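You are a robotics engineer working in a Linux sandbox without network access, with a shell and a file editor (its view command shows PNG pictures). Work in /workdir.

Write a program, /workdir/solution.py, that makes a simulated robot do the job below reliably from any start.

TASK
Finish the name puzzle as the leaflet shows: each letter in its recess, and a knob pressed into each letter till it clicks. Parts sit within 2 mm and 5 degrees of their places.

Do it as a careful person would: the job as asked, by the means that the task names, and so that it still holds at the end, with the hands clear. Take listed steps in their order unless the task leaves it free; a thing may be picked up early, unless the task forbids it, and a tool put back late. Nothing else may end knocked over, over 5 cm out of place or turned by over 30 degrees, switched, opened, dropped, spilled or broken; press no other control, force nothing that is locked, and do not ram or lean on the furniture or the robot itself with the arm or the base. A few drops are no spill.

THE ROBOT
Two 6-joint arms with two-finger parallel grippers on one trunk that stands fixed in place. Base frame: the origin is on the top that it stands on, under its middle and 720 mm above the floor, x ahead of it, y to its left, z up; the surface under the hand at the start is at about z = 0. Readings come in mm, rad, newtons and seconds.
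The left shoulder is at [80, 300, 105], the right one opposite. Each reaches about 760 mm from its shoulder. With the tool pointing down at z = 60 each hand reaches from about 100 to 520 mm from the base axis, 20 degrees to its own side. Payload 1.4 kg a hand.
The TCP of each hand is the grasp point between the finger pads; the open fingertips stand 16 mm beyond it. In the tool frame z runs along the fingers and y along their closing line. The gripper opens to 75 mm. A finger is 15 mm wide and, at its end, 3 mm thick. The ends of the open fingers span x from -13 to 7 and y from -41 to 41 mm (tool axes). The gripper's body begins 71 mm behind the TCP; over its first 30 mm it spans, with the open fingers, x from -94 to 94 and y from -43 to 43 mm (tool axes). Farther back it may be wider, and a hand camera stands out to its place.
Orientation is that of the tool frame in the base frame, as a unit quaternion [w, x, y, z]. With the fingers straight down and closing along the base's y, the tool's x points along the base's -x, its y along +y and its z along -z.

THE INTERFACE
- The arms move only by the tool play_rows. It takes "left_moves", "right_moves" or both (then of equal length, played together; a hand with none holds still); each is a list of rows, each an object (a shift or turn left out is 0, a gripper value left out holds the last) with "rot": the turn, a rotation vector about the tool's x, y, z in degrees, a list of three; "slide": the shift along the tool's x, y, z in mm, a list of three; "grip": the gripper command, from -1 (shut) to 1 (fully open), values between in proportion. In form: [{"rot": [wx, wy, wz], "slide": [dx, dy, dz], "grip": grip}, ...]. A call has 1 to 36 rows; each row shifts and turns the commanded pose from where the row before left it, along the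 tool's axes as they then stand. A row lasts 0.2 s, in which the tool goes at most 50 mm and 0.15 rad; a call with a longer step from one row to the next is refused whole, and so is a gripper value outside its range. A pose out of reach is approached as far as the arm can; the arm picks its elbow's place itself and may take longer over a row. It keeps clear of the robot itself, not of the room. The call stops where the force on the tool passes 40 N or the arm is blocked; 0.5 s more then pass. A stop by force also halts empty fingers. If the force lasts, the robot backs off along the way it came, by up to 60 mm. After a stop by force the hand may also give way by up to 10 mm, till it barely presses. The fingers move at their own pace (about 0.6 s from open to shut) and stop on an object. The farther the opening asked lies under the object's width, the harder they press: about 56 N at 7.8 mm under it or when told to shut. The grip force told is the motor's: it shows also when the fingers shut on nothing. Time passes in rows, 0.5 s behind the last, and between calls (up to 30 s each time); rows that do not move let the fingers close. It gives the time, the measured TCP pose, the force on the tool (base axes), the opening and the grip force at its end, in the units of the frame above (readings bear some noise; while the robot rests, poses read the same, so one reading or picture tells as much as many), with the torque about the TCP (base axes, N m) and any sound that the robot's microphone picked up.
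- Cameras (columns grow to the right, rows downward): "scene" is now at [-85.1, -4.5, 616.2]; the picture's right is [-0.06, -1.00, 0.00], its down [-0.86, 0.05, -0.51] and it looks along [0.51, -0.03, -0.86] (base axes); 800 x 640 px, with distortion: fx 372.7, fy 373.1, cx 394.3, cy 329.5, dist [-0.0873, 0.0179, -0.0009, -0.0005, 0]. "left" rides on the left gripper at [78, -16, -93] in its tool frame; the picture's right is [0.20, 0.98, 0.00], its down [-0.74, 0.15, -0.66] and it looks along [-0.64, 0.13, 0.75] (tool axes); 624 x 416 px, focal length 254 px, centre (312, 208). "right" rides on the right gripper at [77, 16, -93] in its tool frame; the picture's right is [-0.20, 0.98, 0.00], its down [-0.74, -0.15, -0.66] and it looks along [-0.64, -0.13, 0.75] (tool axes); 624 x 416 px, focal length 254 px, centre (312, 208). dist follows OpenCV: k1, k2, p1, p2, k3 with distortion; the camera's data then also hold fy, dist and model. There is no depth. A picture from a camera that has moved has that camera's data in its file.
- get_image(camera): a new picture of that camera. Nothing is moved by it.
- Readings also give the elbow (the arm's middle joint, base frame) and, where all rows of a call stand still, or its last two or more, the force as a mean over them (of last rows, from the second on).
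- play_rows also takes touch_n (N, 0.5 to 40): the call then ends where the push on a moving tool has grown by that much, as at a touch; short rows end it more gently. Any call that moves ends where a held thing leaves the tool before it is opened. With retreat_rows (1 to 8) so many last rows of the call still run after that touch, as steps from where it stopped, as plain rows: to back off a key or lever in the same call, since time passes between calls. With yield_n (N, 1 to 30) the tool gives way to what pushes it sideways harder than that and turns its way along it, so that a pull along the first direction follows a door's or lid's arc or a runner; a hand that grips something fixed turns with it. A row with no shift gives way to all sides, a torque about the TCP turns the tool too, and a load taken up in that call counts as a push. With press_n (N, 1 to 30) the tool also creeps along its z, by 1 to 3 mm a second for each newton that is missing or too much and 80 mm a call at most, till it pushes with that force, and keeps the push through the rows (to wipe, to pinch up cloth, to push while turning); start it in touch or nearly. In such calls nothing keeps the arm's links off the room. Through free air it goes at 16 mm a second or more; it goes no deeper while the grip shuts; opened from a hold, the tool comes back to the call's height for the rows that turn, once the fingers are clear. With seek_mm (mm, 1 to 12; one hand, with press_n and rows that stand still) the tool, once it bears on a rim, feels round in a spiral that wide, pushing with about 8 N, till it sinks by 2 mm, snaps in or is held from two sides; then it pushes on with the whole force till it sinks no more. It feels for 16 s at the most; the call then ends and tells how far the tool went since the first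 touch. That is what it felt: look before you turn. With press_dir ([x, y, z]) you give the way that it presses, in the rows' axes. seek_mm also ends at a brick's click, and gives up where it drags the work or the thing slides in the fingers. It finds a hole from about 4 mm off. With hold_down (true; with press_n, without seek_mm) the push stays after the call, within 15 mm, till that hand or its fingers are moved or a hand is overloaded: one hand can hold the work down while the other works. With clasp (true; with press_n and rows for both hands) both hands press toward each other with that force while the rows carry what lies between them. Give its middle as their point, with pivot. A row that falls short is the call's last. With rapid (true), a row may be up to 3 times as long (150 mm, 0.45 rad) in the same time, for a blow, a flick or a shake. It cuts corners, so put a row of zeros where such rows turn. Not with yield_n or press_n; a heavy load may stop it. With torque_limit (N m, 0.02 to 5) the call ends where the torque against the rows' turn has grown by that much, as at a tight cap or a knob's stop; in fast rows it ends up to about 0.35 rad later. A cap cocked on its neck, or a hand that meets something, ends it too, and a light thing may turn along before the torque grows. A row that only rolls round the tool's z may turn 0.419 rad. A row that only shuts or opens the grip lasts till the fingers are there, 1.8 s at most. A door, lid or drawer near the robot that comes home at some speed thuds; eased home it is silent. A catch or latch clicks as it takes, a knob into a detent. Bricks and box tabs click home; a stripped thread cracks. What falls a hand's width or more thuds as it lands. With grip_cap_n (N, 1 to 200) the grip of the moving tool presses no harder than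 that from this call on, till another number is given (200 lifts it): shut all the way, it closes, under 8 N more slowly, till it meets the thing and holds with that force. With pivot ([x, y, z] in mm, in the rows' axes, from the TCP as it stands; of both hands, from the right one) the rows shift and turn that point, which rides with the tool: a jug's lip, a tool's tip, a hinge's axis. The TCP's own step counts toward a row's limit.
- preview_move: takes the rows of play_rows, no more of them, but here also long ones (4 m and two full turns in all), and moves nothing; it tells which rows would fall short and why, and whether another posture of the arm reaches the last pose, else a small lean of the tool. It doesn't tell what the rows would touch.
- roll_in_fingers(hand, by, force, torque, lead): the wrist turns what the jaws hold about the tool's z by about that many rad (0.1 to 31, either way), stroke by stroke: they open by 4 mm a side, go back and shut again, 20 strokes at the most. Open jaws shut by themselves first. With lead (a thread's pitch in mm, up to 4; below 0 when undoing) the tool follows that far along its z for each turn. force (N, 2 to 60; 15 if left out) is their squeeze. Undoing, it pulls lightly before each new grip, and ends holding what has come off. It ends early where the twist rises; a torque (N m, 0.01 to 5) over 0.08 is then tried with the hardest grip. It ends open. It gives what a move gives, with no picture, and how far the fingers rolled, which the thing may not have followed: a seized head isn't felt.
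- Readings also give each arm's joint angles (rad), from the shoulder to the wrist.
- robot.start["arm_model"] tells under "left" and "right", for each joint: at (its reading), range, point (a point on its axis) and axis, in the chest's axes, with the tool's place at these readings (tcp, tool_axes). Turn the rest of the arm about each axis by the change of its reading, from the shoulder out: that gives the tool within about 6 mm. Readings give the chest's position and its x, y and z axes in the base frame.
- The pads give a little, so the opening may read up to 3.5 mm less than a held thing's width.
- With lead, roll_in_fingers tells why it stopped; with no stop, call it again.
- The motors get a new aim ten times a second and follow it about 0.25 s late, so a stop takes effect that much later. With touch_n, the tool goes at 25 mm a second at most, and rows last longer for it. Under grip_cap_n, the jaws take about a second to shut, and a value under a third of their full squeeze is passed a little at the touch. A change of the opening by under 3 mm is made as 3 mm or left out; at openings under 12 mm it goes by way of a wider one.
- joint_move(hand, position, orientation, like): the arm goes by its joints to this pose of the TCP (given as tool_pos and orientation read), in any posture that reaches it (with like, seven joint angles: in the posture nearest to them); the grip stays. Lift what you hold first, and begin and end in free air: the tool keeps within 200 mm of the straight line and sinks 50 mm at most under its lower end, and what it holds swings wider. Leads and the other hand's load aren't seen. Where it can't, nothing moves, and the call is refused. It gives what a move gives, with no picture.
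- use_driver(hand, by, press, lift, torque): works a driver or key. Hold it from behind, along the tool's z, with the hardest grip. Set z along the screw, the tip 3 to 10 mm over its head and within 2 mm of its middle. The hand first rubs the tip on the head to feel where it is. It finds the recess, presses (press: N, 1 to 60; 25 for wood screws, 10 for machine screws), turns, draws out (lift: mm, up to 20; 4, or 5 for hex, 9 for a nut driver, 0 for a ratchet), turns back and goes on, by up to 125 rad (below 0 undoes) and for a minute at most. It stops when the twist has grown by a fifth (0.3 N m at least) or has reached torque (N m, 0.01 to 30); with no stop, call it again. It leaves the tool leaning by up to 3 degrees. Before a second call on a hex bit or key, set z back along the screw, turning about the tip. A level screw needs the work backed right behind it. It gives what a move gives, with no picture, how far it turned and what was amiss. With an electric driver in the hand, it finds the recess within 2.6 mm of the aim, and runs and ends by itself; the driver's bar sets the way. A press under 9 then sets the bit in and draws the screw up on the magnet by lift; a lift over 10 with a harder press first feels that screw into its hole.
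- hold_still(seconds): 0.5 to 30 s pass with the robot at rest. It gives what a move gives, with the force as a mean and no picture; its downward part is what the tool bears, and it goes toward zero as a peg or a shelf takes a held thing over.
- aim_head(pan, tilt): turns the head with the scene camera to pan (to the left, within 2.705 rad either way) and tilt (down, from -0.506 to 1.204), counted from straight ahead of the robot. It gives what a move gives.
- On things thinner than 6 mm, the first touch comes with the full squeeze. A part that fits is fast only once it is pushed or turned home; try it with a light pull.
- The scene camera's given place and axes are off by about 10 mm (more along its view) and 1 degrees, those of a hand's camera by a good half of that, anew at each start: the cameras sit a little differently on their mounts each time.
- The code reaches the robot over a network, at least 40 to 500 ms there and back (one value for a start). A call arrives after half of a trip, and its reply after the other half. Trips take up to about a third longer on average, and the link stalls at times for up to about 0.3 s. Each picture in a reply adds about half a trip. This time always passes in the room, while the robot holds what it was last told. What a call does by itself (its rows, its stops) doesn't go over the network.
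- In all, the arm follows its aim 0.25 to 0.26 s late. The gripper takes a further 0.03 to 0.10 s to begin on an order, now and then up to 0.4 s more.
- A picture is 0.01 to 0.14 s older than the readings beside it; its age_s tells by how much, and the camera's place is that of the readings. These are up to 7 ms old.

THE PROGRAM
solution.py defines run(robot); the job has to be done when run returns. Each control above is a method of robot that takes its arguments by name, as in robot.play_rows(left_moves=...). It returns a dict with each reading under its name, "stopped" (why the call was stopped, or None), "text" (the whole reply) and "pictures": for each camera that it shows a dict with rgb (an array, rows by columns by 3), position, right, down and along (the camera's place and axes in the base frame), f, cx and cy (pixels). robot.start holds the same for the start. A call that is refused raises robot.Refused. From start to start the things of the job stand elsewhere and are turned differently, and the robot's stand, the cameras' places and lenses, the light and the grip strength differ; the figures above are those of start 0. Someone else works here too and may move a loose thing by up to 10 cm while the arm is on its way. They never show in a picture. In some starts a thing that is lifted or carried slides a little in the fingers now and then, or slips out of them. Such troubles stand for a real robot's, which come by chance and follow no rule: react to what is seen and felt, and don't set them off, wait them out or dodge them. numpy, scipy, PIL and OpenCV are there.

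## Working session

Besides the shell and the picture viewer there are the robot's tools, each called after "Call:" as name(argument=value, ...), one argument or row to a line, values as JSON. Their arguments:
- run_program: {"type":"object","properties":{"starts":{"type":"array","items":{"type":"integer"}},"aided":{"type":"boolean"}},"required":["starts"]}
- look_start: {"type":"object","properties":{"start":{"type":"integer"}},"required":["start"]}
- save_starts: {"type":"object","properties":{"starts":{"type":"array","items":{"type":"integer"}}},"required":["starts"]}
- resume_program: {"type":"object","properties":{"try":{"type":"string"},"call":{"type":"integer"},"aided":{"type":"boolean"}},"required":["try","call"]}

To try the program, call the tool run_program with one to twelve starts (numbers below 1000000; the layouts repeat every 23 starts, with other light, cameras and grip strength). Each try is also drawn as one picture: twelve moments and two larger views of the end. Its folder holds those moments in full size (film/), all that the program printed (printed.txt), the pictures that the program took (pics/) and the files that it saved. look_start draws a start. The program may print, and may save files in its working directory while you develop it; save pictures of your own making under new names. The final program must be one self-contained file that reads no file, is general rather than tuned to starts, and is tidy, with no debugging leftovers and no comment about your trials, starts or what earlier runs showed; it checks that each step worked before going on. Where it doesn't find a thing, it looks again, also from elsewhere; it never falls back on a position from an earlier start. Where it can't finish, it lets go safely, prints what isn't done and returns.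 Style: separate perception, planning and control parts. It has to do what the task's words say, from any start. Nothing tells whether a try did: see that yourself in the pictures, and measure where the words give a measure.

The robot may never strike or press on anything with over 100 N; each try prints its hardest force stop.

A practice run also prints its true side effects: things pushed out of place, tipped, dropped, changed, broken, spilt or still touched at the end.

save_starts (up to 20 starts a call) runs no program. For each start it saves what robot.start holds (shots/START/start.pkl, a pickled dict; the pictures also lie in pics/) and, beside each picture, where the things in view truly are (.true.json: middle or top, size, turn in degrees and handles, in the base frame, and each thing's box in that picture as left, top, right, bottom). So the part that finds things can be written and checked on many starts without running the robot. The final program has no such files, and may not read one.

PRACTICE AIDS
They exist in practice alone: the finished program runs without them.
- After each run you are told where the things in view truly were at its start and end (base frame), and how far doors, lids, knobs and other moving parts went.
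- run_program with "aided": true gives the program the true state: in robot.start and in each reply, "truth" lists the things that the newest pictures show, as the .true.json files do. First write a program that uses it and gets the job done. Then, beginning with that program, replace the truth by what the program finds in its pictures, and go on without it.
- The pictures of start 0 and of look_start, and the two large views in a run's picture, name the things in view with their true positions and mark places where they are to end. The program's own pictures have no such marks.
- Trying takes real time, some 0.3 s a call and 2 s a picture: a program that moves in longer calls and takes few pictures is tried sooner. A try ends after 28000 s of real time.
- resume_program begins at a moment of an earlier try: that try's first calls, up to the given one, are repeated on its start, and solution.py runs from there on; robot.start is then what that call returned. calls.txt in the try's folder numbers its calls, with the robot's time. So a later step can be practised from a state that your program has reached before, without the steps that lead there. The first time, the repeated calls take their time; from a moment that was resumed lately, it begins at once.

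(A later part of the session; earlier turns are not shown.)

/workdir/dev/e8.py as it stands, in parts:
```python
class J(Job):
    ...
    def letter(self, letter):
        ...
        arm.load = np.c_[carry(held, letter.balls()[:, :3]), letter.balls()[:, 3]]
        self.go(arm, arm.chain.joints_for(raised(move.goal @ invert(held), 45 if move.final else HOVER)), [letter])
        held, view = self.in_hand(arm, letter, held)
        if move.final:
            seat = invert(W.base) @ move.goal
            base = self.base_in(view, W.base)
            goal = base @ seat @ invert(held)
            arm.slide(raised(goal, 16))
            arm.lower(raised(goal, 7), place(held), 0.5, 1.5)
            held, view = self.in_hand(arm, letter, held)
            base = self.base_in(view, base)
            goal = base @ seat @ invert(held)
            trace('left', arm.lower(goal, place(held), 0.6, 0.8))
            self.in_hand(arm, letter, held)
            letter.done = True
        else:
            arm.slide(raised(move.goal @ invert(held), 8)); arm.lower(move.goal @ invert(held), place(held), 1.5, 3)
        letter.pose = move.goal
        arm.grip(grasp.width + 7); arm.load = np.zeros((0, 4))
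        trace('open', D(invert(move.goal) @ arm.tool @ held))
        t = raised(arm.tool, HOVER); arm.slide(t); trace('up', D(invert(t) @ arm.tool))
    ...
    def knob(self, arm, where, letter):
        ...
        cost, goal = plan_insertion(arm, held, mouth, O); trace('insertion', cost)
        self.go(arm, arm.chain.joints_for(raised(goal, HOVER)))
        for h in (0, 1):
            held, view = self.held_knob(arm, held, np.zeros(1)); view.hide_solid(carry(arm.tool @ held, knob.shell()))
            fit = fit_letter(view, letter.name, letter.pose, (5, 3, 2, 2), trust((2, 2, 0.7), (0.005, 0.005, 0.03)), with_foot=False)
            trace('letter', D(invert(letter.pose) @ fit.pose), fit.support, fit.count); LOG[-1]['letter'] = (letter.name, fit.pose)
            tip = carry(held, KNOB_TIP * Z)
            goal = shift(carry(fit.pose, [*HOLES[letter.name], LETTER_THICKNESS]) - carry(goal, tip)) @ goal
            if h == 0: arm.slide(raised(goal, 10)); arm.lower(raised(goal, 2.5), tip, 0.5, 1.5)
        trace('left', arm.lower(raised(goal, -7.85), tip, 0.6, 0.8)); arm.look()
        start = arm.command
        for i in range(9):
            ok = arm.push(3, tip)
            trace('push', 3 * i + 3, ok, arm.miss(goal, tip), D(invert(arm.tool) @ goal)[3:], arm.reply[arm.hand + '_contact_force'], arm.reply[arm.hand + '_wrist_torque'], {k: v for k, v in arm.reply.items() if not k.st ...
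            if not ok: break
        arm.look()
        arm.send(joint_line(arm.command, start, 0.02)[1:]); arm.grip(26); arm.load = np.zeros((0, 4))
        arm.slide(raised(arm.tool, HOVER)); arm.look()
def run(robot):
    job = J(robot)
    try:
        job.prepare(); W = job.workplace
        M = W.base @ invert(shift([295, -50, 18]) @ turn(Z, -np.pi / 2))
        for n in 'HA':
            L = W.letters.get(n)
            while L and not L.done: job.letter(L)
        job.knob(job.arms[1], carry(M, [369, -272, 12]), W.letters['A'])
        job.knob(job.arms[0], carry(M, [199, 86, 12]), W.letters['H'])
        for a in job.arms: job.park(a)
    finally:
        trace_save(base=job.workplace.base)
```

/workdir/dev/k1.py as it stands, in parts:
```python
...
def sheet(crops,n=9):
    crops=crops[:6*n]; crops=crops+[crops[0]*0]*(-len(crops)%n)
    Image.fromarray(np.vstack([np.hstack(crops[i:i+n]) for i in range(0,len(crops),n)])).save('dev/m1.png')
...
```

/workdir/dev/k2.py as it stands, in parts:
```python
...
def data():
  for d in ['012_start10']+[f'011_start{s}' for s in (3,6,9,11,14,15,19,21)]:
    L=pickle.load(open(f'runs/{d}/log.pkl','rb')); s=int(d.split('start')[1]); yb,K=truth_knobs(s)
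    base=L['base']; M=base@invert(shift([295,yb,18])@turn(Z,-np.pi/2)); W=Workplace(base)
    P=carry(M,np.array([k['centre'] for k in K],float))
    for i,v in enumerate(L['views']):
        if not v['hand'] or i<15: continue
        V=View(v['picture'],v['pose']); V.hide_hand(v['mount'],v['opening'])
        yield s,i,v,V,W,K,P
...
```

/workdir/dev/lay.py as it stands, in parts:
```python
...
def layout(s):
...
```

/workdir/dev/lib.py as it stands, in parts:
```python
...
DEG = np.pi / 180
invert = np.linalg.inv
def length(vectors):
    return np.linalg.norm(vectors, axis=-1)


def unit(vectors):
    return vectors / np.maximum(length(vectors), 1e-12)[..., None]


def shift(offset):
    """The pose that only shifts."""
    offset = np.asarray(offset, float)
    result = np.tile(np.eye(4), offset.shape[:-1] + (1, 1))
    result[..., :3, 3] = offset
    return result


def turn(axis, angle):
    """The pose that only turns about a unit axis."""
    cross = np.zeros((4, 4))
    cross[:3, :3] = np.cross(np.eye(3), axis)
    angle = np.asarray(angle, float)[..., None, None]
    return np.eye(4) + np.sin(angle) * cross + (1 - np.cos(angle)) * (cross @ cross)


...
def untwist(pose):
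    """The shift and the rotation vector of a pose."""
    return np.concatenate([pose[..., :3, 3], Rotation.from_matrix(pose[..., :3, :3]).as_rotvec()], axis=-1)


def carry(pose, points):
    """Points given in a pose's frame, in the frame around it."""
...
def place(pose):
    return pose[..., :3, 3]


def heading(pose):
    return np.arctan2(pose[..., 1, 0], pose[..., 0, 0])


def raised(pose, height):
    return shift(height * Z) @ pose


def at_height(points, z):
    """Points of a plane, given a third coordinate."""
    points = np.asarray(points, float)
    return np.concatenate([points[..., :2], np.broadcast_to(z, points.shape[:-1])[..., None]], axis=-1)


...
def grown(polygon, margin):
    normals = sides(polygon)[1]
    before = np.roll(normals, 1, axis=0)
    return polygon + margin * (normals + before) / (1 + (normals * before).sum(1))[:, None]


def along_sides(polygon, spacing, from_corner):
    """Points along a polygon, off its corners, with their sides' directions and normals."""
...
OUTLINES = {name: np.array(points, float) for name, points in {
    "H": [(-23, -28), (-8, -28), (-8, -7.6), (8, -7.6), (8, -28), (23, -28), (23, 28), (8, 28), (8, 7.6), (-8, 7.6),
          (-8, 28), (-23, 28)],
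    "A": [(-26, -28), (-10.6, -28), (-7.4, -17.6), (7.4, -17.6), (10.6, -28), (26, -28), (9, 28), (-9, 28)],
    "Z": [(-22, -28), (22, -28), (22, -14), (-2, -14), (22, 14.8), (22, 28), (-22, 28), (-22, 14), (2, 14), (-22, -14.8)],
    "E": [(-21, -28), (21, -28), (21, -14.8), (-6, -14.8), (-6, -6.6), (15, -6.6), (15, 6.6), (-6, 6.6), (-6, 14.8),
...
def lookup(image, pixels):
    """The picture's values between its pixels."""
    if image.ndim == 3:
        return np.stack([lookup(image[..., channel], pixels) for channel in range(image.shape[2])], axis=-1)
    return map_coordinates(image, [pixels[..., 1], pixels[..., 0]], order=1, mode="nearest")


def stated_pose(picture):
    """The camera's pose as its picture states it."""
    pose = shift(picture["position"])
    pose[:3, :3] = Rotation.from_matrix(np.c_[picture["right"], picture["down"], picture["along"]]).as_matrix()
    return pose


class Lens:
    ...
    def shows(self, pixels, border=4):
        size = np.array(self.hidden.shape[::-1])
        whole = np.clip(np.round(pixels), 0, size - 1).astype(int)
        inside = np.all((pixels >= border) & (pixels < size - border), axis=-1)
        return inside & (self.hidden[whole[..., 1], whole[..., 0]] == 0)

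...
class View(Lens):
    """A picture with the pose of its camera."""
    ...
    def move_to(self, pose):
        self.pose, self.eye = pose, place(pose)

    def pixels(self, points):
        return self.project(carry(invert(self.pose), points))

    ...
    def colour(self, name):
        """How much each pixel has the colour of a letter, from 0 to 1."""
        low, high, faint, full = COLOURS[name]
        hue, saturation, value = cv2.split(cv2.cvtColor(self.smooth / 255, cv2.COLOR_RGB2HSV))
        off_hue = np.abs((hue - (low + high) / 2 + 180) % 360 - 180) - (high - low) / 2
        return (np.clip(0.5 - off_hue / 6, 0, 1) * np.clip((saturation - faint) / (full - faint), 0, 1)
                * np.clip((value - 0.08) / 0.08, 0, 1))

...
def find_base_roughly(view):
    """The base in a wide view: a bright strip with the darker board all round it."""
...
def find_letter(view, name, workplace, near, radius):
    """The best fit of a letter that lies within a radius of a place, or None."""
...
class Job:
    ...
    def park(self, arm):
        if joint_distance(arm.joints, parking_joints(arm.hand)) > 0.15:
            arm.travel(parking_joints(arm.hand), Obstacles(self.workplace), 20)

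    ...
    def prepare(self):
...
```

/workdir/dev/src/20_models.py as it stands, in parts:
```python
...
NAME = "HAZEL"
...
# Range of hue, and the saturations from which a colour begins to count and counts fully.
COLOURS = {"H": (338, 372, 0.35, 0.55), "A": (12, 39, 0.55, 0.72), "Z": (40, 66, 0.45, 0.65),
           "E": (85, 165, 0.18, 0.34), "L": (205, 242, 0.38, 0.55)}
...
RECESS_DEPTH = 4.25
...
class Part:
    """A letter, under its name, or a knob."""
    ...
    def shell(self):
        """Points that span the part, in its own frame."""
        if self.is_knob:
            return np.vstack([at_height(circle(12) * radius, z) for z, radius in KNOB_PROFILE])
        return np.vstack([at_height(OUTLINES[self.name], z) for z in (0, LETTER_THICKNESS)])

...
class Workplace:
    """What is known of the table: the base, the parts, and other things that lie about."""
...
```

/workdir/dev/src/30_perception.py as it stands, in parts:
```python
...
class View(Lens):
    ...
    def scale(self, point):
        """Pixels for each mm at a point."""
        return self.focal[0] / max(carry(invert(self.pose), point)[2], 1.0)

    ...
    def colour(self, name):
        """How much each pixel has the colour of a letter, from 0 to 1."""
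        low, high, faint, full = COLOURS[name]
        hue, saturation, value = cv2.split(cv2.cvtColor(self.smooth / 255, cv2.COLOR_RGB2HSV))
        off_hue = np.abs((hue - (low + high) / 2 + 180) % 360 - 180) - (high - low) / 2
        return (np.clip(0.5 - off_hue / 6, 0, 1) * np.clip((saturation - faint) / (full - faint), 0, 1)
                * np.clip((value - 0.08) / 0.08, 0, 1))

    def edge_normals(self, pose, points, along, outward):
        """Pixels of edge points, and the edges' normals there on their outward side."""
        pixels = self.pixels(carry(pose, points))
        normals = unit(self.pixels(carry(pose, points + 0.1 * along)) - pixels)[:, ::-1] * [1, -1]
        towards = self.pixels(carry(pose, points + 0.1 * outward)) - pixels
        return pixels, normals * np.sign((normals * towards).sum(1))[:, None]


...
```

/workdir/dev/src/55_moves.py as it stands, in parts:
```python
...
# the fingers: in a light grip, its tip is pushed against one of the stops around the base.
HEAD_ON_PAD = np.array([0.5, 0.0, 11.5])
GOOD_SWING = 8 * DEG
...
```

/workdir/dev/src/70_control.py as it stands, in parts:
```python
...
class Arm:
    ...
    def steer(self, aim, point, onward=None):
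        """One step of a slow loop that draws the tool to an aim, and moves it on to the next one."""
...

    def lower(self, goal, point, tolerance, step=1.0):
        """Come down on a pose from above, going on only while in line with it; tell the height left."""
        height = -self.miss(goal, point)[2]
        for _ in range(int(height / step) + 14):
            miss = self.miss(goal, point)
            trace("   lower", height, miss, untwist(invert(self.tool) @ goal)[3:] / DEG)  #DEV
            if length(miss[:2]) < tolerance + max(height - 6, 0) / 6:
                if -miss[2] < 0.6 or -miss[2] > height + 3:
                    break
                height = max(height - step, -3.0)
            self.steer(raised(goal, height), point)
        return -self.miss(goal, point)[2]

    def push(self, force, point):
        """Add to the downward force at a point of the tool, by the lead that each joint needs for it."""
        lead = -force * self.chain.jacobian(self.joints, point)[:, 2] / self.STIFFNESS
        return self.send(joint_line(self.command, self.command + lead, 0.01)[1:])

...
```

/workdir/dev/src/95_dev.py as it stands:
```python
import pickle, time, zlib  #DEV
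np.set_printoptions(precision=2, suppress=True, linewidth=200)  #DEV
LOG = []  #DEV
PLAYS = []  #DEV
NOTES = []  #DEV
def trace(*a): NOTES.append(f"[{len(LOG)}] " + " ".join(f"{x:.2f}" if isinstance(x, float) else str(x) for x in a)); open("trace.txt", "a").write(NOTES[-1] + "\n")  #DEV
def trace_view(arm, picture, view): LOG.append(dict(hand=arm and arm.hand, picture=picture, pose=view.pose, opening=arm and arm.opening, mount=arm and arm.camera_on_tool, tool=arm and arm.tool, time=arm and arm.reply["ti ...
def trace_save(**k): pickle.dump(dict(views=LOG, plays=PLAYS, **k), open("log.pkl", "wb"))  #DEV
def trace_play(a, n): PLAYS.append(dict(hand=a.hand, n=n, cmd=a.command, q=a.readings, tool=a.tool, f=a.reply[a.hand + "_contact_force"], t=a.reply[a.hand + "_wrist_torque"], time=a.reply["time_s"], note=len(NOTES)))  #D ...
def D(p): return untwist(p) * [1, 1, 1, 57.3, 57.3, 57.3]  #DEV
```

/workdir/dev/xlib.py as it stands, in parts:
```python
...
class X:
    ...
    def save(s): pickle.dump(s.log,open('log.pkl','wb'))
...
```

View /workdir/dev/m1.png

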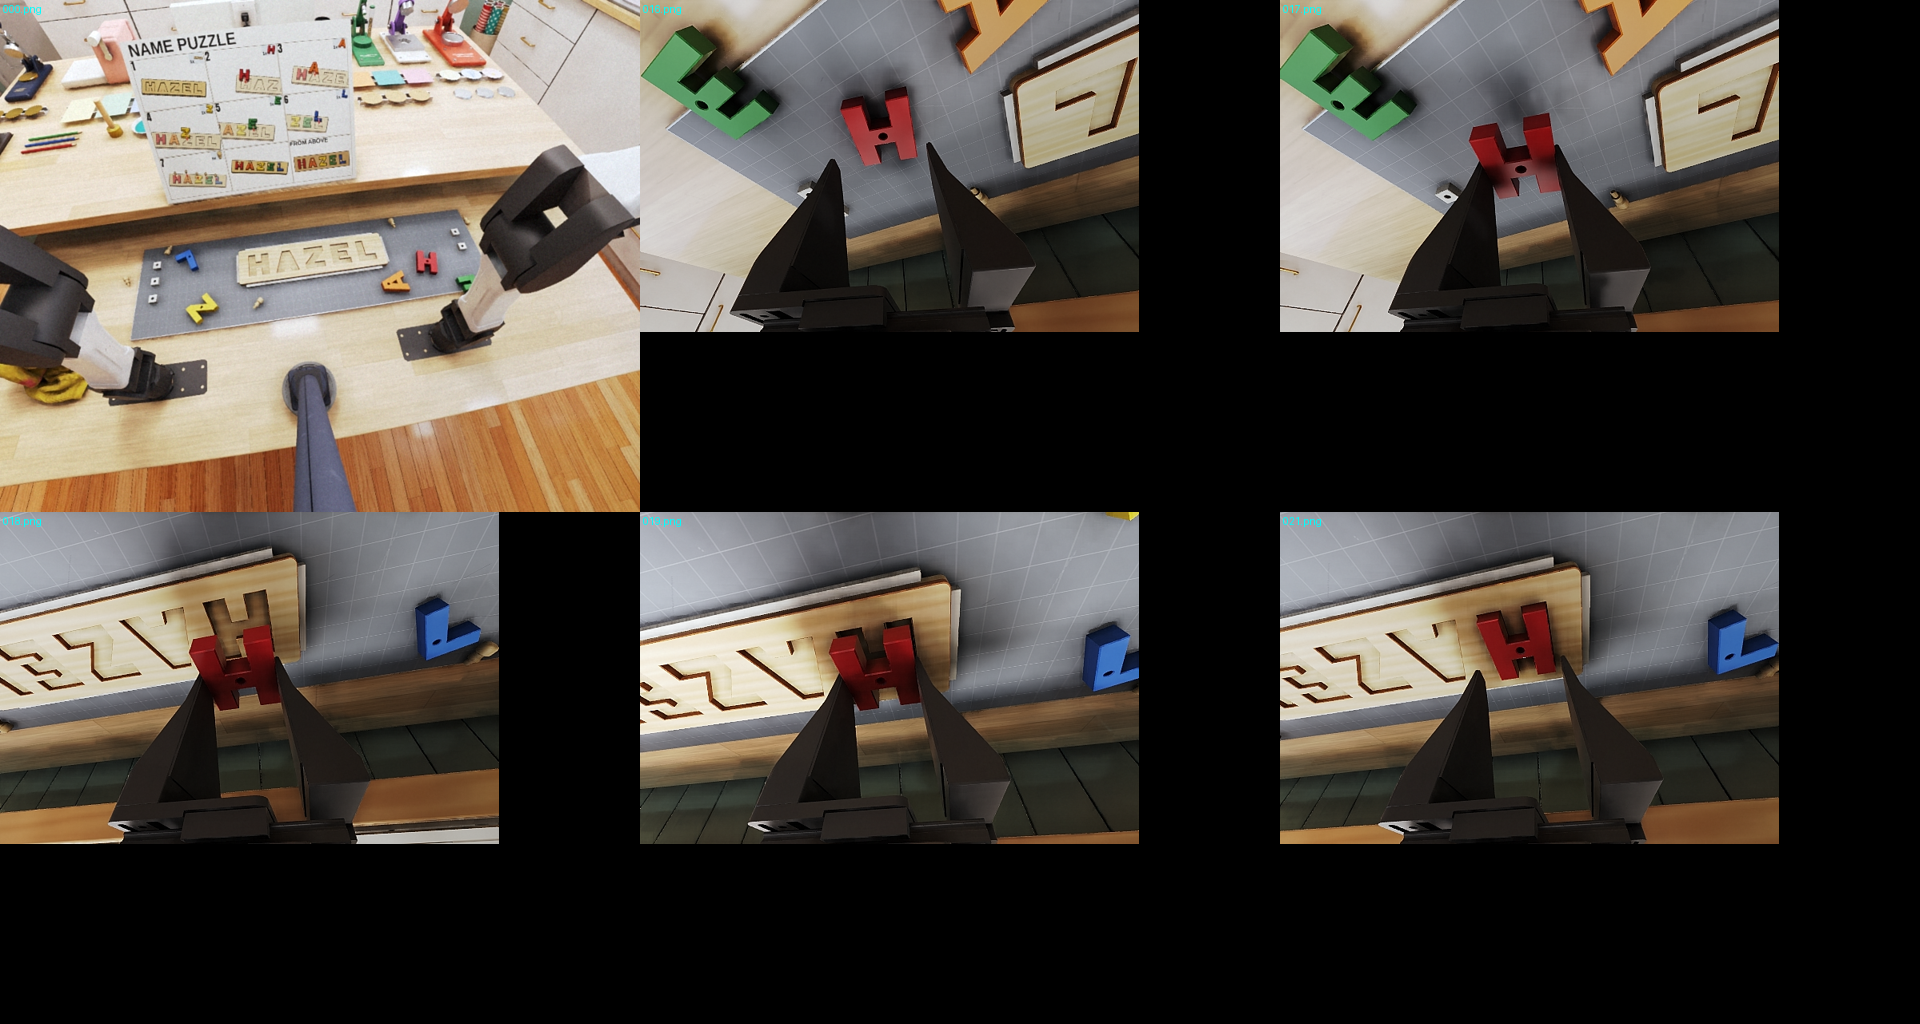

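```bash
cd /workdir; ls -l --time-style=full-iso runs/016_start0 | awk '{print $7,$9}'; ls runs/016_start0/pics | wc -l; sed -n '1,6p;45,52p' runs/016_start0/calls.txt | cut -c1-150; cat > dev/q1.py <<'EOF'
import sys; sys.path.insert(0,'/workdir/dev')
from lib import *
P=pickle.load(open(sys.argv[1]+'/log.pkl','rb'))['plays']
np.set_printoptions(precision=1,suppress=True,linewidth=200,formatter={'float':lambda x:f'{x:5.1f}'})
for i in range(int(sys.argv[2]),min(len(P),int(sys.argv[3]))):
    a,b=P[i-1],P[i]
    print(i,b['n'],'lead asked',(b['cmd']-a['q'])*1e3,'dq',(b['q']-a['q'])*1e3,'lead after',(b['cmd']-b['q'])*1e3)
EOF
python dev/q1.py runs/016_start0 34 90
```

```text
 
00:00:00.000000000 calls.txt
14:21:35.497103594 film
00:00:00.000000000 film.png
14:21:18.265102867 log.pkl
14:21:18.227681588 pics
14:21:18.265102867 printed.txt
14:17:38.833567055 solution.py
14:21:18.261102867 trace.txt
14:22:02.901104750 v
50
1 1.2 s joint_move
2 6.1 s play_rows
3 6.9 s joint_move
4 12.0 s play_rows
5 13.2 s aim_head
6 13.3 s get_image
45 131.7 s get_image
46 133.1 s play_rows
47 133.9 s play_rows
48 134.8 s play_rows
49 135.6 s play_rows
50 136.4 s play_rows
51 137.3 s play_rows
52 138.1 s play_rows
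34 1 lead asked [  1.2 -20.6  -1.1  -4.4 -10.3  -2.7] dq [ -2.1  -4.2   2.5  -3.3   1.0  -0.9] lead after [  3.3 -16.4  -3.6  -1.1 -11.3  -1.8]
35 1 lead asked [  2.6 -19.8  -8.2   2.4 -12.0   0.6] dq [ -0.1   2.1  -3.6   3.5  -1.0   0.1] lead after [  2.6 -21.9  -4.6  -1.1 -11.0   0.5]
36 1 lead asked [  1.8 -26.2  -7.7   0.8 -11.1   3.2] dq [  1.8  -6.9   2.8  -4.9  -4.0  -0.8] lead after [ -0.0 -19.4 -10.5   5.7  -7.1   4.1]
37 1 lead asked [ -3.1 -21.4 -12.8   9.6  -5.5   7.9] dq [ -2.3   1.2 -14.5  10.2   2.0   4.3] lead after [ -0.8 -22.6   1.7  -0.6  -7.6   3.6]
38 1 lead asked [ -2.8 -26.8  11.9  -5.9  -7.1   5.1] dq [ -1.8  -1.9   1.4  -1.5  -2.0  -0.2] lead after [ -1.0 -24.9  10.5  -4.4  -5.1   5.3]
39 1 lead asked [ -1.7 -28.4  21.0  -9.7  -3.6   6.6] dq [ -0.0  -8.3  16.6  -7.3   0.0   0.0] lead after [ -1.7 -20.1   4.4  -2.4  -3.6   6.5]
40 1 lead asked [ -2.5 -17.9   7.7  -6.7  -2.1   7.6] dq [  0.2   2.0   5.5  -1.4  -0.0  -0.2] lead after [ -2.7 -19.9   2.2  -5.2  -2.1   7.8]
41 1 lead asked [ -4.0 -16.8  -2.3  -5.8  -0.2   9.1] dq [ -0.3  -0.1   0.2  -0.1   0.0   0.3] lead after [ -3.7 -16.6  -2.5  -5.7  -0.2   8.8]
42 1 lead asked [ -5.0 -13.3  -7.4  -6.0   1.9  10.0] dq [ -3.6   2.2  -2.9  -1.3   4.0   1.6] lead after [ -1.5 -15.5  -4.5  -4.7  -2.1   8.4]
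43 1 lead asked [  0.1 -15.0  -5.2  -5.5  -2.3   8.2] dq [  0.5  -2.8   4.2  -3.5  -0.0  -2.5] lead after [ -0.4 -12.3  -9.5  -2.0  -2.3  10.7]
44 1 lead asked [  1.4 -10.6 -11.8  -1.3  -2.5  11.7] dq [  0.3   1.4  -3.3   0.9  -0.0   3.7] lead after [  1.1 -12.0  -8.4  -2.3  -2.5   8.0]
45 1 lead asked [  3.5 -11.7  -7.9  -2.6  -2.8   7.0] dq [  1.6   2.2  -8.0   5.8  -2.0   2.4] lead after [  1.8 -13.9   0.1  -8.4  -0.8   4.6]
46 1 lead asked [  3.5 -14.8   5.8 -12.7   0.0   2.4] dq [ -0.7  -3.5   4.6  -4.2   0.0   0.7] lead after [  4.2 -11.4   1.2  -8.5   0.0   1.8]
47 1 lead asked [  7.1 -11.0   5.7 -11.3   0.9  -1.4] dq [  3.6  -0.9   2.2  -2.4   0.0  -1.6] lead after [  3.5 -10.1   3.4  -8.9   0.9   0.2]
48 1 lead asked [  3.8  -8.9   5.9 -10.1   1.8  -1.5] dq [  0.5  -0.2   0.7  -0.5  -0.0  -0.5] lead after [  3.3  -8.7   5.2  -9.6   1.8  -1.0]
49 1 lead asked [  3.2  -7.3   7.1 -10.3   2.8  -2.6] dq [  0.0  -1.7  15.8 -11.2  -0.0  -0.0] lead after [  3.1  -5.6  -8.8   0.9   2.8  -2.6]
50 1 lead asked [  3.0  -1.8 -20.1   9.8   4.1  -4.4] dq [ -2.4  -0.2   0.0   2.2   2.0   0.4] lead after [  5.4  -1.6 -20.1   7.6   2.1  -4.7]
51 1 lead asked [  5.4   1.4 -22.9   7.9   2.8  -6.5] dq [  1.3   1.0  -0.9  -0.0  -0.0  -1.3] lead after [  4.0   0.5 -22.1   8.0   2.8  -5.1]
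52 1 lead asked [  3.3   5.9 -26.7   8.6   4.4  -6.1] dq [ -0.3   1.8  -2.8   1.0   0.0   0.3] lead after [  3.6   4.0 -23.9   7.6   4.4  -6.4]
53 1 lead asked [  3.0   8.1 -23.9   5.2   6.0  -7.6] dq [ -0.4   0.9  -1.9   1.0   1.0  -3.6] lead after [  3.4   7.2 -22.0   4.2   5.0  -4.0]
54 1 lead asked [  2.9  10.4 -18.0  -1.5   6.2  -3.3] dq [  0.2   2.5 -10.5   3.9  -1.0  -0.2] lead after [  2.8   7.9  -7.6  -5.4   7.2  -3.1]
55 1 lead asked [  2.1   8.3   2.1 -12.6   8.8  -2.3] dq [ -1.2  -4.3   7.3 -11.1   1.0   1.2] lead after [  3.3  12.6  -5.3  -1.5   7.8  -3.5]
56 1 lead asked [  3.6  13.5   4.1  -4.6   8.7  -3.4] dq [  1.0   3.9   8.6  -3.5  -0.0   1.0] lead after [  2.6   9.5  -4.4  -1.2   8.7  -4.5]
57 1 lead asked [  2.0  11.0  -1.7  -2.7   9.9  -4.7] dq [  0.5  -2.1   3.0  -2.9  -1.0  -2.5] lead after [  1.5  13.1  -4.6   0.1  10.9  -2.2]
58 1 lead asked [  0.1  15.4  -2.9  -0.2  12.5  -0.9] dq [  1.1   3.8  -2.4   3.6   5.0   0.9] lead after [ -1.1  11.6  -0.5  -3.8   7.4  -1.8]
59 1 lead asked [ -5.0  13.5  -0.6  -4.7   6.6   0.1] dq [ -3.7   2.4  -2.9   1.5  -0.0  -0.3] lead after [ -1.2  11.1   2.3  -6.2   6.6   0.4]
60 1 lead asked [ -2.7  11.1   4.5  -8.0   5.9   2.0] dq [  0.1   0.4  -0.4  -0.1  -0.0  -0.1] lead after [ -2.8  10.6   4.9  -8.0   5.9   2.2]
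61 1 lead asked [ -5.0  10.5   7.1  -9.7   5.2   4.3] dq [ -2.6   0.2  -0.3   0.1   0.0   2.6] lead after [ -2.3  10.3   7.4  -9.8   5.1   1.7]
62 1 lead asked [ -2.5   9.6  12.7 -14.1   4.4   1.9] dq [ -0.8  -4.0  12.4  -9.4  -0.0  -0.2] lead after [ -1.6  13.6   0.2  -4.6   4.4   2.1]
63 1 lead asked [ -0.9  15.4  -0.3  -5.0   3.6   2.1] dq [ -0.8   0.9   5.0  -3.9   0.0   0.8] lead after [ -0.1  14.5  -5.3  -1.1   3.6   1.3]
64 1 lead asked [  2.0  16.0 -10.2   2.3   2.9   0.4] dq [  0.0   2.6  -4.0   3.4  -0.0  -0.0] lead after [  2.0  13.4  -6.3  -1.0   2.9   0.4]
65 1 lead asked [  5.1  13.6  -9.1   0.7   2.2  -0.8] dq [  1.8  -1.0   1.0   0.1  -0.0  -2.8] lead after [  3.3  14.6 -10.1   0.7   2.2   2.1]
66 1 lead asked [  5.5  15.4 -13.5   2.4   1.4   2.7] dq [ -0.8   0.7  -0.6  -0.1   2.0   2.8] lead after [  6.3  14.7 -13.0   2.6  -0.6  -0.1]
67 1 lead asked [  9.3  14.9 -15.7   4.4  -2.7  -1.2] dq [  3.3  -0.3  -0.2   0.5  -2.0  -1.3] lead after [  6.0  15.1 -15.5   3.9  -0.7   0.2]
68 1 lead asked [  6.9  15.8 -16.5   3.5  -1.8   0.3] dq [  0.1   0.4  -0.4  -0.1  -0.0  -0.1] lead after [  6.7  15.3 -16.1   3.6  -1.8   0.4]
69 1 lead asked [  7.6  15.6 -14.5   1.0  -3.1   0.6] dq [  0.9   0.2  -0.7   0.5   0.0   1.1] lead after [  6.7  15.5 -13.8   0.5  -3.2  -0.5]
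70 1 lead asked [  6.9  15.9  -9.8  -4.8  -4.6  -0.8] dq [ -0.1   2.1  -3.1  -0.1   0.0   0.1] lead after [  7.0  13.7  -6.8  -4.7  -4.6  -0.8]
71 1 lead asked [  7.3  12.5   1.7 -12.7  -6.1  -1.2] dq [  0.9  -0.9   3.2  -4.2  -2.0  -0.9] lead after [  6.3  13.5  -1.5  -8.4  -4.1  -0.2]
72 1 lead asked [  6.1  12.6   7.4 -16.3  -4.7  -0.0] dq [ -1.0   0.6   2.3  -3.9   2.0   1.0] lead after [  7.1  12.0   5.2 -12.4  -6.7  -1.0]
73 1 lead asked [  7.3  10.4  13.2 -18.1  -8.4  -1.4] dq [  1.0  -2.1  11.5 -10.4  -0.0  -1.0] lead after [  6.3  12.6   1.7  -7.7  -8.4  -0.4]
74 1 lead asked [  5.9  12.5   1.5  -6.3 -10.2  -0.0] dq [  2.0   2.1  -2.5   2.4  -5.0   0.0] lead after [  3.9  10.4   4.0  -8.7  -5.2  -0.0]
75 1 lead asked [  2.2   9.8   4.0  -7.5  -4.4   0.5] dq [  0.1   0.4  -1.1   0.7  -0.0  -0.1] lead after [  2.0   9.4   5.1  -8.3  -4.4   0.6]
76 1 lead asked [ -0.4   8.6   5.6  -7.6  -3.5   1.4] dq [ -2.6   0.1  -2.2   2.1   0.0   0.6] lead after [  2.2   8.4   7.8  -9.6  -3.6   0.8]
77 1 lead asked [  1.6   7.1  12.8 -12.9  -2.6   0.8] dq [ -0.8   0.1   0.6  -0.8   0.0   0.8] lead after [  2.4   7.0  12.2 -12.1  -2.7   0.1]
78 4 lead asked [ -6.1  16.2 -133.3 128.7 -10.9   8.1] dq [ -3.4   3.4 -118.7 112.3  -4.0   2.4] lead after [ -2.7  12.7 -14.6  16.4  -6.9   5.7]
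```

```bash
cd /workdir; cat > dev/a1.py <<'EOF'
from k2 import *
import glob
# saturation/hue of A's top and of the wood, per picture
def hsv(V,pts):
    px=V.pixels(pts); px=px[V.shows(px)]
    return cv2.cvtColor((lookup(V.smooth,px)/255).astype(np.float32)[None],cv2.COLOR_RGB2HSV)[0] if len(px)>3 else None
out=[]
for s in range(25):
    W=layout(s); P=pickle.load(open(f'shots/{s}/start.pkl','rb'))['pictures']['scene']; V=View(P,stated_pose(P))
    if 'A' not in W.letters: continue
    r=find_base_roughly(V); V.move_to(W.base@invert(r)@V.pose)
    f=find_letter(V,'A',W,place(W.letters['A'].pose),60)
    A=hsv(V,carry(f.pose if f else W.letters['A'].pose,at_height(along_sides(grown(OUTLINES['A'],-5),4,2)[0],15)))
    w=hsv(V,carry(W.base,[(u,-175,-18) for u in range(-200,200,10)])); b=hsv(V,carry(W.base,[(u,v,0) for u in range(-160,160,10) for v in (-38,38)]))
    print(s,bool(f),np.median(A,0),np.median(w,0),np.median(b,0))
L=pickle.load(open('runs/016_start0/log.pkl','rb')); v=L['views'][0]; V=View(v['picture'],v['pose'])
for p in [(396,281),(398,290),(400,340),(380,380)]: print(cv2.cvtColor(V.smooth/255,cv2.COLOR_RGB2HSV)[int(p[1]/.8),int(p[0]/.8)])
c=np.dstack([V.colour('A')*255]*3); Image.fromarray(np.hstack([V.rgb,c]).astype(np.uint8)[250:480].reshape(230,2,800,3).transpose(1,0,2,3).reshape(460,800,3)).resize((1600,920)).save('dev/m1.png')
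EOF
python dev/a1.py
```

```text
0 True [35.88  0.69  0.87] [40.71  0.16  0.85] [45.98  0.16  0.85]
1 False [32.8   0.09  0.58] [36.96  0.2   0.74] [43.65  0.19  0.74]
2 True [26.93  0.81  0.84] [36.44  0.28  0.82] [40.49  0.29  0.82]
3 True [37.53  0.74  0.82] [40.    0.3   0.78] [42.96  0.33  0.77]
4 True [32.01  0.79  0.88] [35.04  0.3   0.85] [38.24  0.32  0.82]
5 True [34.62  0.71  0.83] [32.84  0.22  0.79] [37.08  0.24  0.78]
6 True [31.28  0.81  0.9 ] [34.74  0.3   0.9 ] [37.99  0.32  0.89]
8 True [31.1   0.73  0.81] [39.58  0.24  0.79] [43.34  0.28  0.77]
9 True [32.78  0.71  0.86] [36.26  0.18  0.86] [41.29  0.17  0.85]
10 True [29.06  0.78  0.85] [32.    0.28  0.82] [35.83  0.25  0.82]
11 True [35.55  0.68  0.92] [35.24  0.23  0.88] [39.56  0.23  0.87]
12 True [29.14  0.82  0.83] [29.3   0.33  0.8 ] [38.77  0.37  0.8 ]
13 True [28.    0.78  0.79] [30.63  0.28  0.79] [33.68  0.28  0.8 ]
14 True [32.32  0.77  0.83] [36.21  0.2   0.82] [41.24  0.21  0.81]
15 True [31.39  0.76  0.8 ] [36.58  0.24  0.78] [40.4   0.22  0.79]
16 False [30.08  0.59  0.71] [40.17  0.26  0.79] [43.67  0.29  0.77]
17 True [30.68  0.78  0.8 ] [37.25  0.28  0.79] [41.27  0.27  0.78]
18 False [30.98  0.63  0.65] [37.43  0.27  0.71] [41.62  0.28  0.7 ]
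19 True [35.88  0.69  0.9 ] [37.5   0.24  0.86] [41.63  0.28  0.85]
20 True [31.07  0.78  0.83] [41.15  0.19  0.84] [45.39  0.22  0.83]
21 True [35.12  0.69  0.82] [61.37  0.13  0.81] [65.44  0.16  0.8 ]
22 True [33.43  0.75  0.81] [36.95  0.25  0.79] [41.09  0.21  0.8 ]
23 True [35.84  0.73  1.  ] [49.42  0.17  1.  ] [51.51  0.17  1.  ]
24 True [33.06  0.75  0.82] [38.48  0.29  0.79] [41.84  0.28  0.78]
[28.59  0.84  0.47]
[21.76  0.88  0.42]
[17.76  0.15  0.34]
[35.72  0.11  0.88]
```

View /workdir/dev/m1.png

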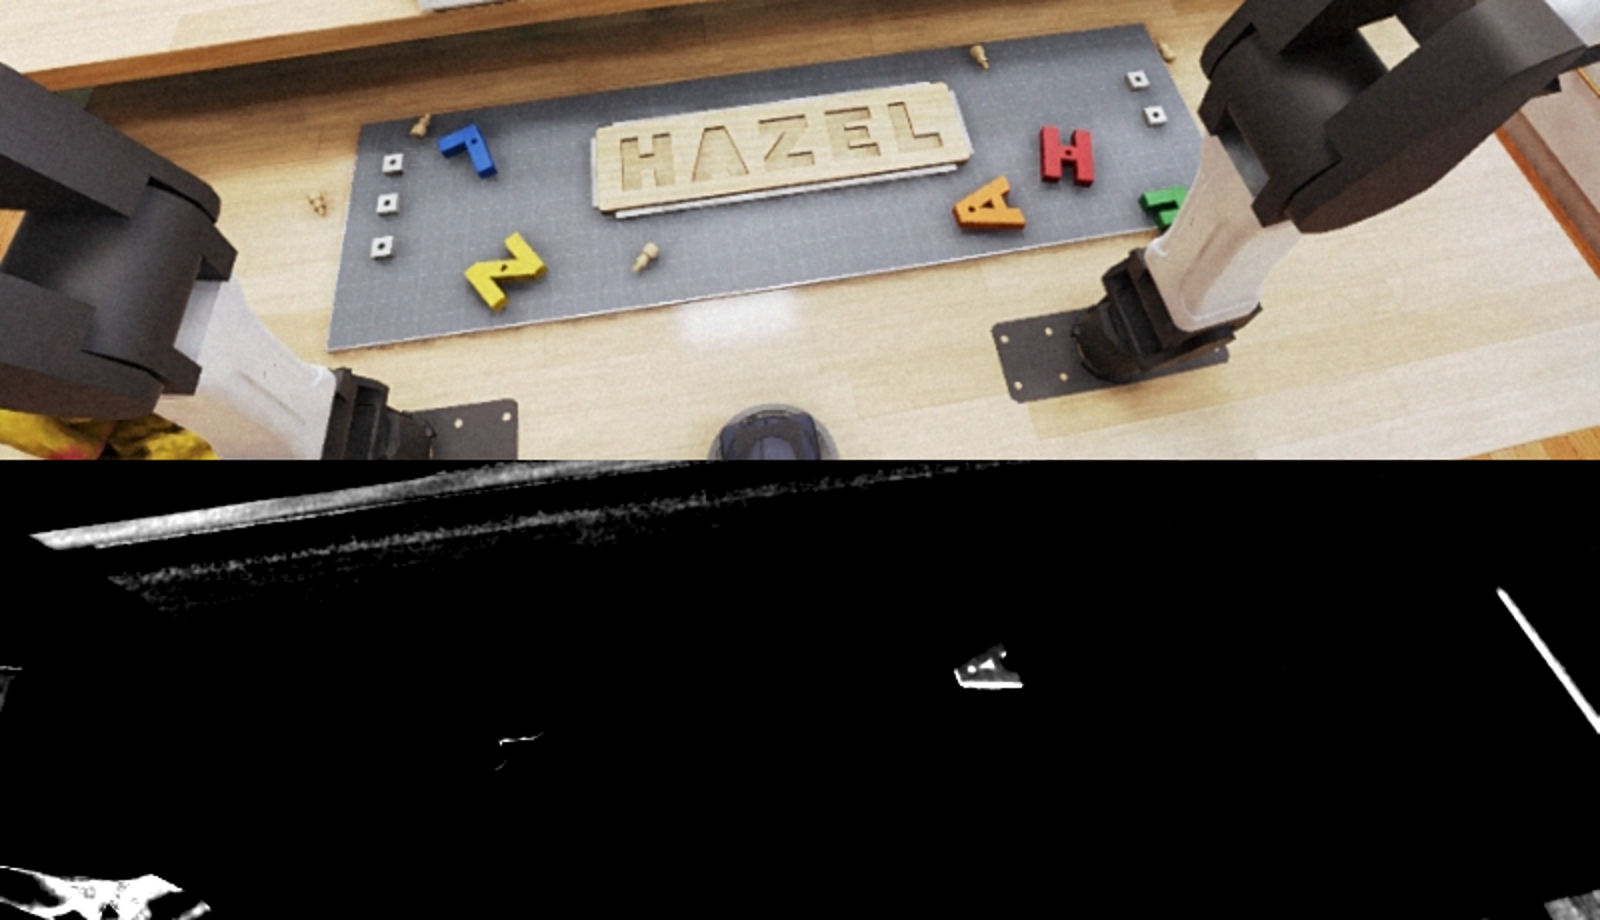

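```bash
cd /workdir; python - <<'EOF'
p='dev/src/70_control.py'; s=open(p).read()
a=s.index("    def lower("); b=s.index("    def push(")
s=s[:a]+'''    def lower(self, goal, point, tolerance, step=1.0, clear=0.0):
        """Come down on a pose till something is in the way, and tell the height that is left.

        Near the height at which the way is no longer clear, the tool goes on only while in line.
        """
        lead = 0.0
        for _ in range(int(-self.miss(goal, point)[2] / step) + 22):
            miss = self.miss(goal, point)
            height, off = -miss[2], length(miss[:2]) / (tolerance + max(-miss[2] - clear - 4, 0) / 5)
            trace("   lower", lead, miss, untwist(invert(self.tool) @ goal)[3:] / DEG)  #DEV
            if lead > 9 or (height < 0.8 and (off < 1 or clear > 0)):
                break
            drop = min(step, max(0.7, height / 2)) * np.clip(2 - off, 0, 1) * (height > 0.8)
            self.steer(raised(goal, height), point, raised(goal, height - drop))
            lead = max(lead + drop - height - self.miss(goal, point)[2], 0)
        return -self.miss(goal, point)[2]

'''+s[b:]
open(p,'w').write(s)
open('dev/src/95_dev.py','a').write('''class Counted:  #DEV
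    def __init__(s, robot, n=0): s.r, s.n, s.start, s.Refused = robot, n, robot.start, robot.Refused  #DEV
    def __getattr__(s, k):  #DEV
        def call(**a):  #DEV
            s.n += 1  #DEV
            return getattr(s.r, k)(**a)  #DEV
        return call  #DEV
def _module():  #DEV
    import sys, types  #DEV
    for n in (__name__, "<run_path>"): m = sys.modules.setdefault(n, types.ModuleType(n)); m.__dict__.update(globals())  #DEV
def checkpoint(job):  #DEV
    _module(); p = pickle.Pickler(open(f"ck{job.robot.n}.pkl", "wb")); p.persistent_id = lambda o: "robot" if o is job.robot else None; p.dump(job); trace("checkpoint", job.robot.n)  #DEV
def restore(robot, path):  #DEV
    _module(); r = Counted(robot, int(path.split("ck")[-1][:-4])); u = pickle.Unpickler(open(path, "rb")); u.persistent_load = lambda _: r; return u.load()  #DEV
''')
p='dev/e8.py'; s=open(p).read()
s=s.replace("arm.lower(raised(goal, 7), place(held), 0.5, 1.5)","arm.lower(raised(goal, 8), place(held), 1.0, 2.0)").replace("arm.lower(goal, place(held), 0.6, 0.8)","arm.lower(goal, place(held), 0.6, 1.0, RECESS_DEPTH)")
s=s.replace("arm.lower(raised(goal, 2.5), tip, 0.5, 1.5)","arm.lower(raised(goal, 4), tip, 1.0, 2)").replace("tip, 0.6, 0.8))","tip, 0.6, 1.0, 7.85))")
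a=s.index("def run(robot)")
s=s[:a]+'''def run(robot):
    job = J(Counted(robot))
    try:
        job.prepare(); W = job.workplace; checkpoint(job)
        M = W.base @ invert(shift([295, -50, 18]) @ turn(Z, -np.pi / 2))
        W.letters['A'] = Part('A', M @ shift([197, -224, 6]) @ turn(Z, 6 * DEG)); W.letters['E'] = Part('E', M @ shift([158, -395, 6]) @ turn(Z, 92 * DEG))
        for n in 'HA':
            L = W.letters.get(n)
            while L and not L.done: job.letter(L)
        checkpoint(job)
        job.knob(job.arms[1], carry(M, [369, -272, 12]), W.letters['A'])
        job.knob(job.arms[0], carry(M, [199, 86, 12]), W.letters['H'])
        for a in job.arms: job.park(a)
    finally:
        trace_save(base=job.workplace.base)
'''
open(p,'w').write(s)
p='dev/src/30_perception.py'; s=open(p).read()
a=s.index("        low, high, faint, full = COLOURS[name]"); b=s.index("    def edge_normals")
s=s[:a]+'''        low, high, faint, full = COLOURS[name]
        hue, saturation, value = cv2.split(cv2.cvtColor(self.smooth / 255, cv2.COLOR_RGB2HSV))
        off_hue = np.abs((hue - (low + high) / 2 + 180) % 360 - 180) - (high - low) / 2
        if name == "A":  # it has the hue of wood, and has to be richer than the wood in this picture
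            saturation = saturation * value ** 0.3
            wood = saturation[(hue > 15) & (hue < 55) & (saturation > 0.1) & (value > 0.4)]
            saturation = saturation - np.clip(np.median(wood) if wood.size else 0, 0.25, 0.45)
        return (np.clip(0.5 - off_hue / 6, 0, 1) * np.clip((saturation - faint) / (full - faint), 0, 1)
                * np.clip((value - 0.08) / 0.08, 0, 1))

'''+s[b:]
open(p,'w').write(s)
p='dev/src/20_models.py'; s=open(p).read()
s=s.replace('"A": (12, 39, 0.55, 0.72)','"A": (12, 40, 0.13, 0.27)'); open(p,'w').write(s)
p='dev/src/55_moves.py'; s=open(p).read()
s=s.replace("[0.5, 0.0, 11.5]","[0.5, 0.0, 11.0]"); open(p,'w').write(s)
EOF
dev/build.sh dev/e8.py; cat > dev/a2.py <<'EOF'
from k2 import *
R={n:[] for n in NAME}; bad=[]
def views():
    for s,i,v,V,W,K,P in data():
        if s==10 and i>15: continue
        yield s,i,v,V,W
    for d in ['016_start0','012_start10']+[f'011_start{s}' for s in (3,6,9,11,14,15,19,21)]:
        L=pickle.load(open(f'runs/{d}/log.pkl','rb')); v=L['views'][0]; V=View(v['picture'],v['pose']); W=Workplace(L['base']); V.move_to(W.base@invert(find_base_roughly(V))@V.pose)
        yield int(d.split('start')[1]),0,v,V,W
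for s,i,v,V,W in views():
    W0=layout(s); M=W.base@invert(W0.base)
    for n,l in W0.letters.items():
        if n not in sys.argv[1]: continue
        p=M@l.pose; pts=carry(p,l.shell())
        if V.shows(V.pixels(pts),10).all() and unit(V.eye-place(p))[2]>.55:
            f=find_letter(V,n,W,place(p),100); ok=f and length(place(f.pose)-place(p))<20 and abs((heading(invert(p)@f.pose)/DEG+(90 if n in 'HZ' else 180))%(180 if n in 'HZ' else 360)-(90 if n in 'HZ' else 180))<10
            R[n].append(f.support if ok else -1 if f else 0)
            if not ok or f.support<.7:
                px=V.pixels(place(p)); r=55*V.scale(place(p)); A=np.array([[2*r/160,0,px[0]-r],[0,2*r/160,px[1]-r]])
                for im in (v['picture']['rgb'],(np.dstack([V.colour(n)]*3)*255).astype(np.uint8)):
                    c=cv2.warpAffine(im,A,(160,160),flags=cv2.INTER_CUBIC|cv2.WARP_INVERSE_MAP); cv2.putText(c,f'{s}/{i} {n} {R[n][-1]:.2f}',(2,12),0,.4,(0,255,255)); bad.append(c)
for n in sys.argv[1]: print(n,len(R[n]),np.sort(R[n])[:14],np.median(R[n]))
sheet(bad,10)
EOF
nohup python dev/a2.py HAZEL > dev/a2.out 2>&1 &
```

```text
1790 solution.py
```

Call:
run_program(
  starts=[0],
)

```text
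start 0: the program crashed; ended at 257 s after 162 calls; force stops 0; side effects: none; picture: runs/017_start0/film.png
truly, at the start (base frame, mm): puzzle letter middle [239.0, -318.0, 14.0], turned -107.0 degrees; puzzle letter middle [197.0, -224.0, 14.0], turned 6.0 degrees; puzzle letter middle [204.0, 209.0, 14.0], turned 36.0 degrees; puzzle letter middle [158.0, -395.0, 14.0], turned 92.0 degrees; puzzle letter middle [331.0, 252.0, 14.0], turned 111.0 degrees; puzzle knob middle [377.0, 301.0, 12.0], turned 41.0 degrees; puzzle knob middle [199.0, 86.0, 12.0], turned -168.0 degrees; puzzle knob middle [306.0, 399.0, 6.0], turned -95.0 degrees; puzzle knob middle [353.0, -477.0, 6.0], turned -57.0 degrees; puzzle knob middle [369.0, -272.0, 12.0], turned -109.0 degrees; name puzzle base middle [295.0, -50.0, 12.0], turned -90.0 degrees; project board middle [275.0, -50.0, 8.0], turned -90.0 degrees; yellow t-shirt middle [140.0, 540.0, 32.0], its own corners (two of the hem, then the upper outer ends) [[144.0, 461.0, 1.0], [141.0, 533.0, 1.0], [244.0, 579.0, 1.0], [65.0, 479.0, 1.0]], the middle of its top edge [165.0, 634.0, 2.0], 21% lying open; leaflet middle [502.0, 41.0, 273.0], turned -89.0 degrees; dish of teal paint middle [710.0, 340.0, 148.0], turned 90.0 degrees; round gift tag middle [715.0, -288.0, 154.0], turned 90.0 degrees
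truly, at the end (base frame, mm): puzzle letter middle [295.0, 78.0, 21.0], turned -91.0 degrees; puzzle letter middle [295.0, 11.0, 21.0], turned -90.0 degrees; puzzle letter middle [204.0, 209.0, 14.0], turned 36.0 degrees; puzzle letter middle [158.0, -395.0, 14.0], turned 92.0 degrees; puzzle letter middle [331.0, 252.0, 14.0], turned 111.0 degrees; puzzle knob middle [377.0, 301.0, 12.0], turned 41.0 degrees; puzzle knob middle [199.0, 86.0, 12.0], turned -168.0 degrees; puzzle knob middle [306.0, 399.0, 6.0], turned -95.0 degrees; puzzle knob middle [369.0, -272.0, 12.0], turned -109.0 degrees; yellow t-shirt middle [140.0, 540.0, 32.0], its own corners (two of the hem, then the upper outer ends) [[144.0, 461.0, 1.0], [141.0, 533.0, 1.0], [244.0, 579.0, 1.0], [65.0, 479.0, 1.0]], the middle of its top edge [165.0, 634.0, 2.0], 21% lying open; name puzzle base middle [295.0, -50.0, 12.0], turned -90.0 degrees; project board middle [275.0, -50.0, 8.0], turned -90.0 degrees; round gift tag middle [715.0, -288.0, 154.0], turned 90.0 degrees; gift tag rack middle [715.0, -360.0, 147.0], turned 90.0 degrees; round gift tag middle [715.0, -360.0, 154.0], turned 90.0 degrees; round gift tag middle [715.0, -432.0, 154.0], turned 90.0 degrees
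Traceback (most recent call last):
  File "solution.py", line 1786, in run
    job.knob(job.arms[1], carry(M, [369, -272, 12]), W.letters['A'])
    ~~~~~~~~^^^^^^^^^^^^^^^^^^^^^^^^^^^^^^^^^^^^^^^^^^^^^^^^^^^^^^^^
  File "solution.py", line 1730, in knob
    k = np.argmin(costs + [p[0] for p in plans]); grasp = grasps[k]
ValueError: attempt to get argmin of an empty sequence
```

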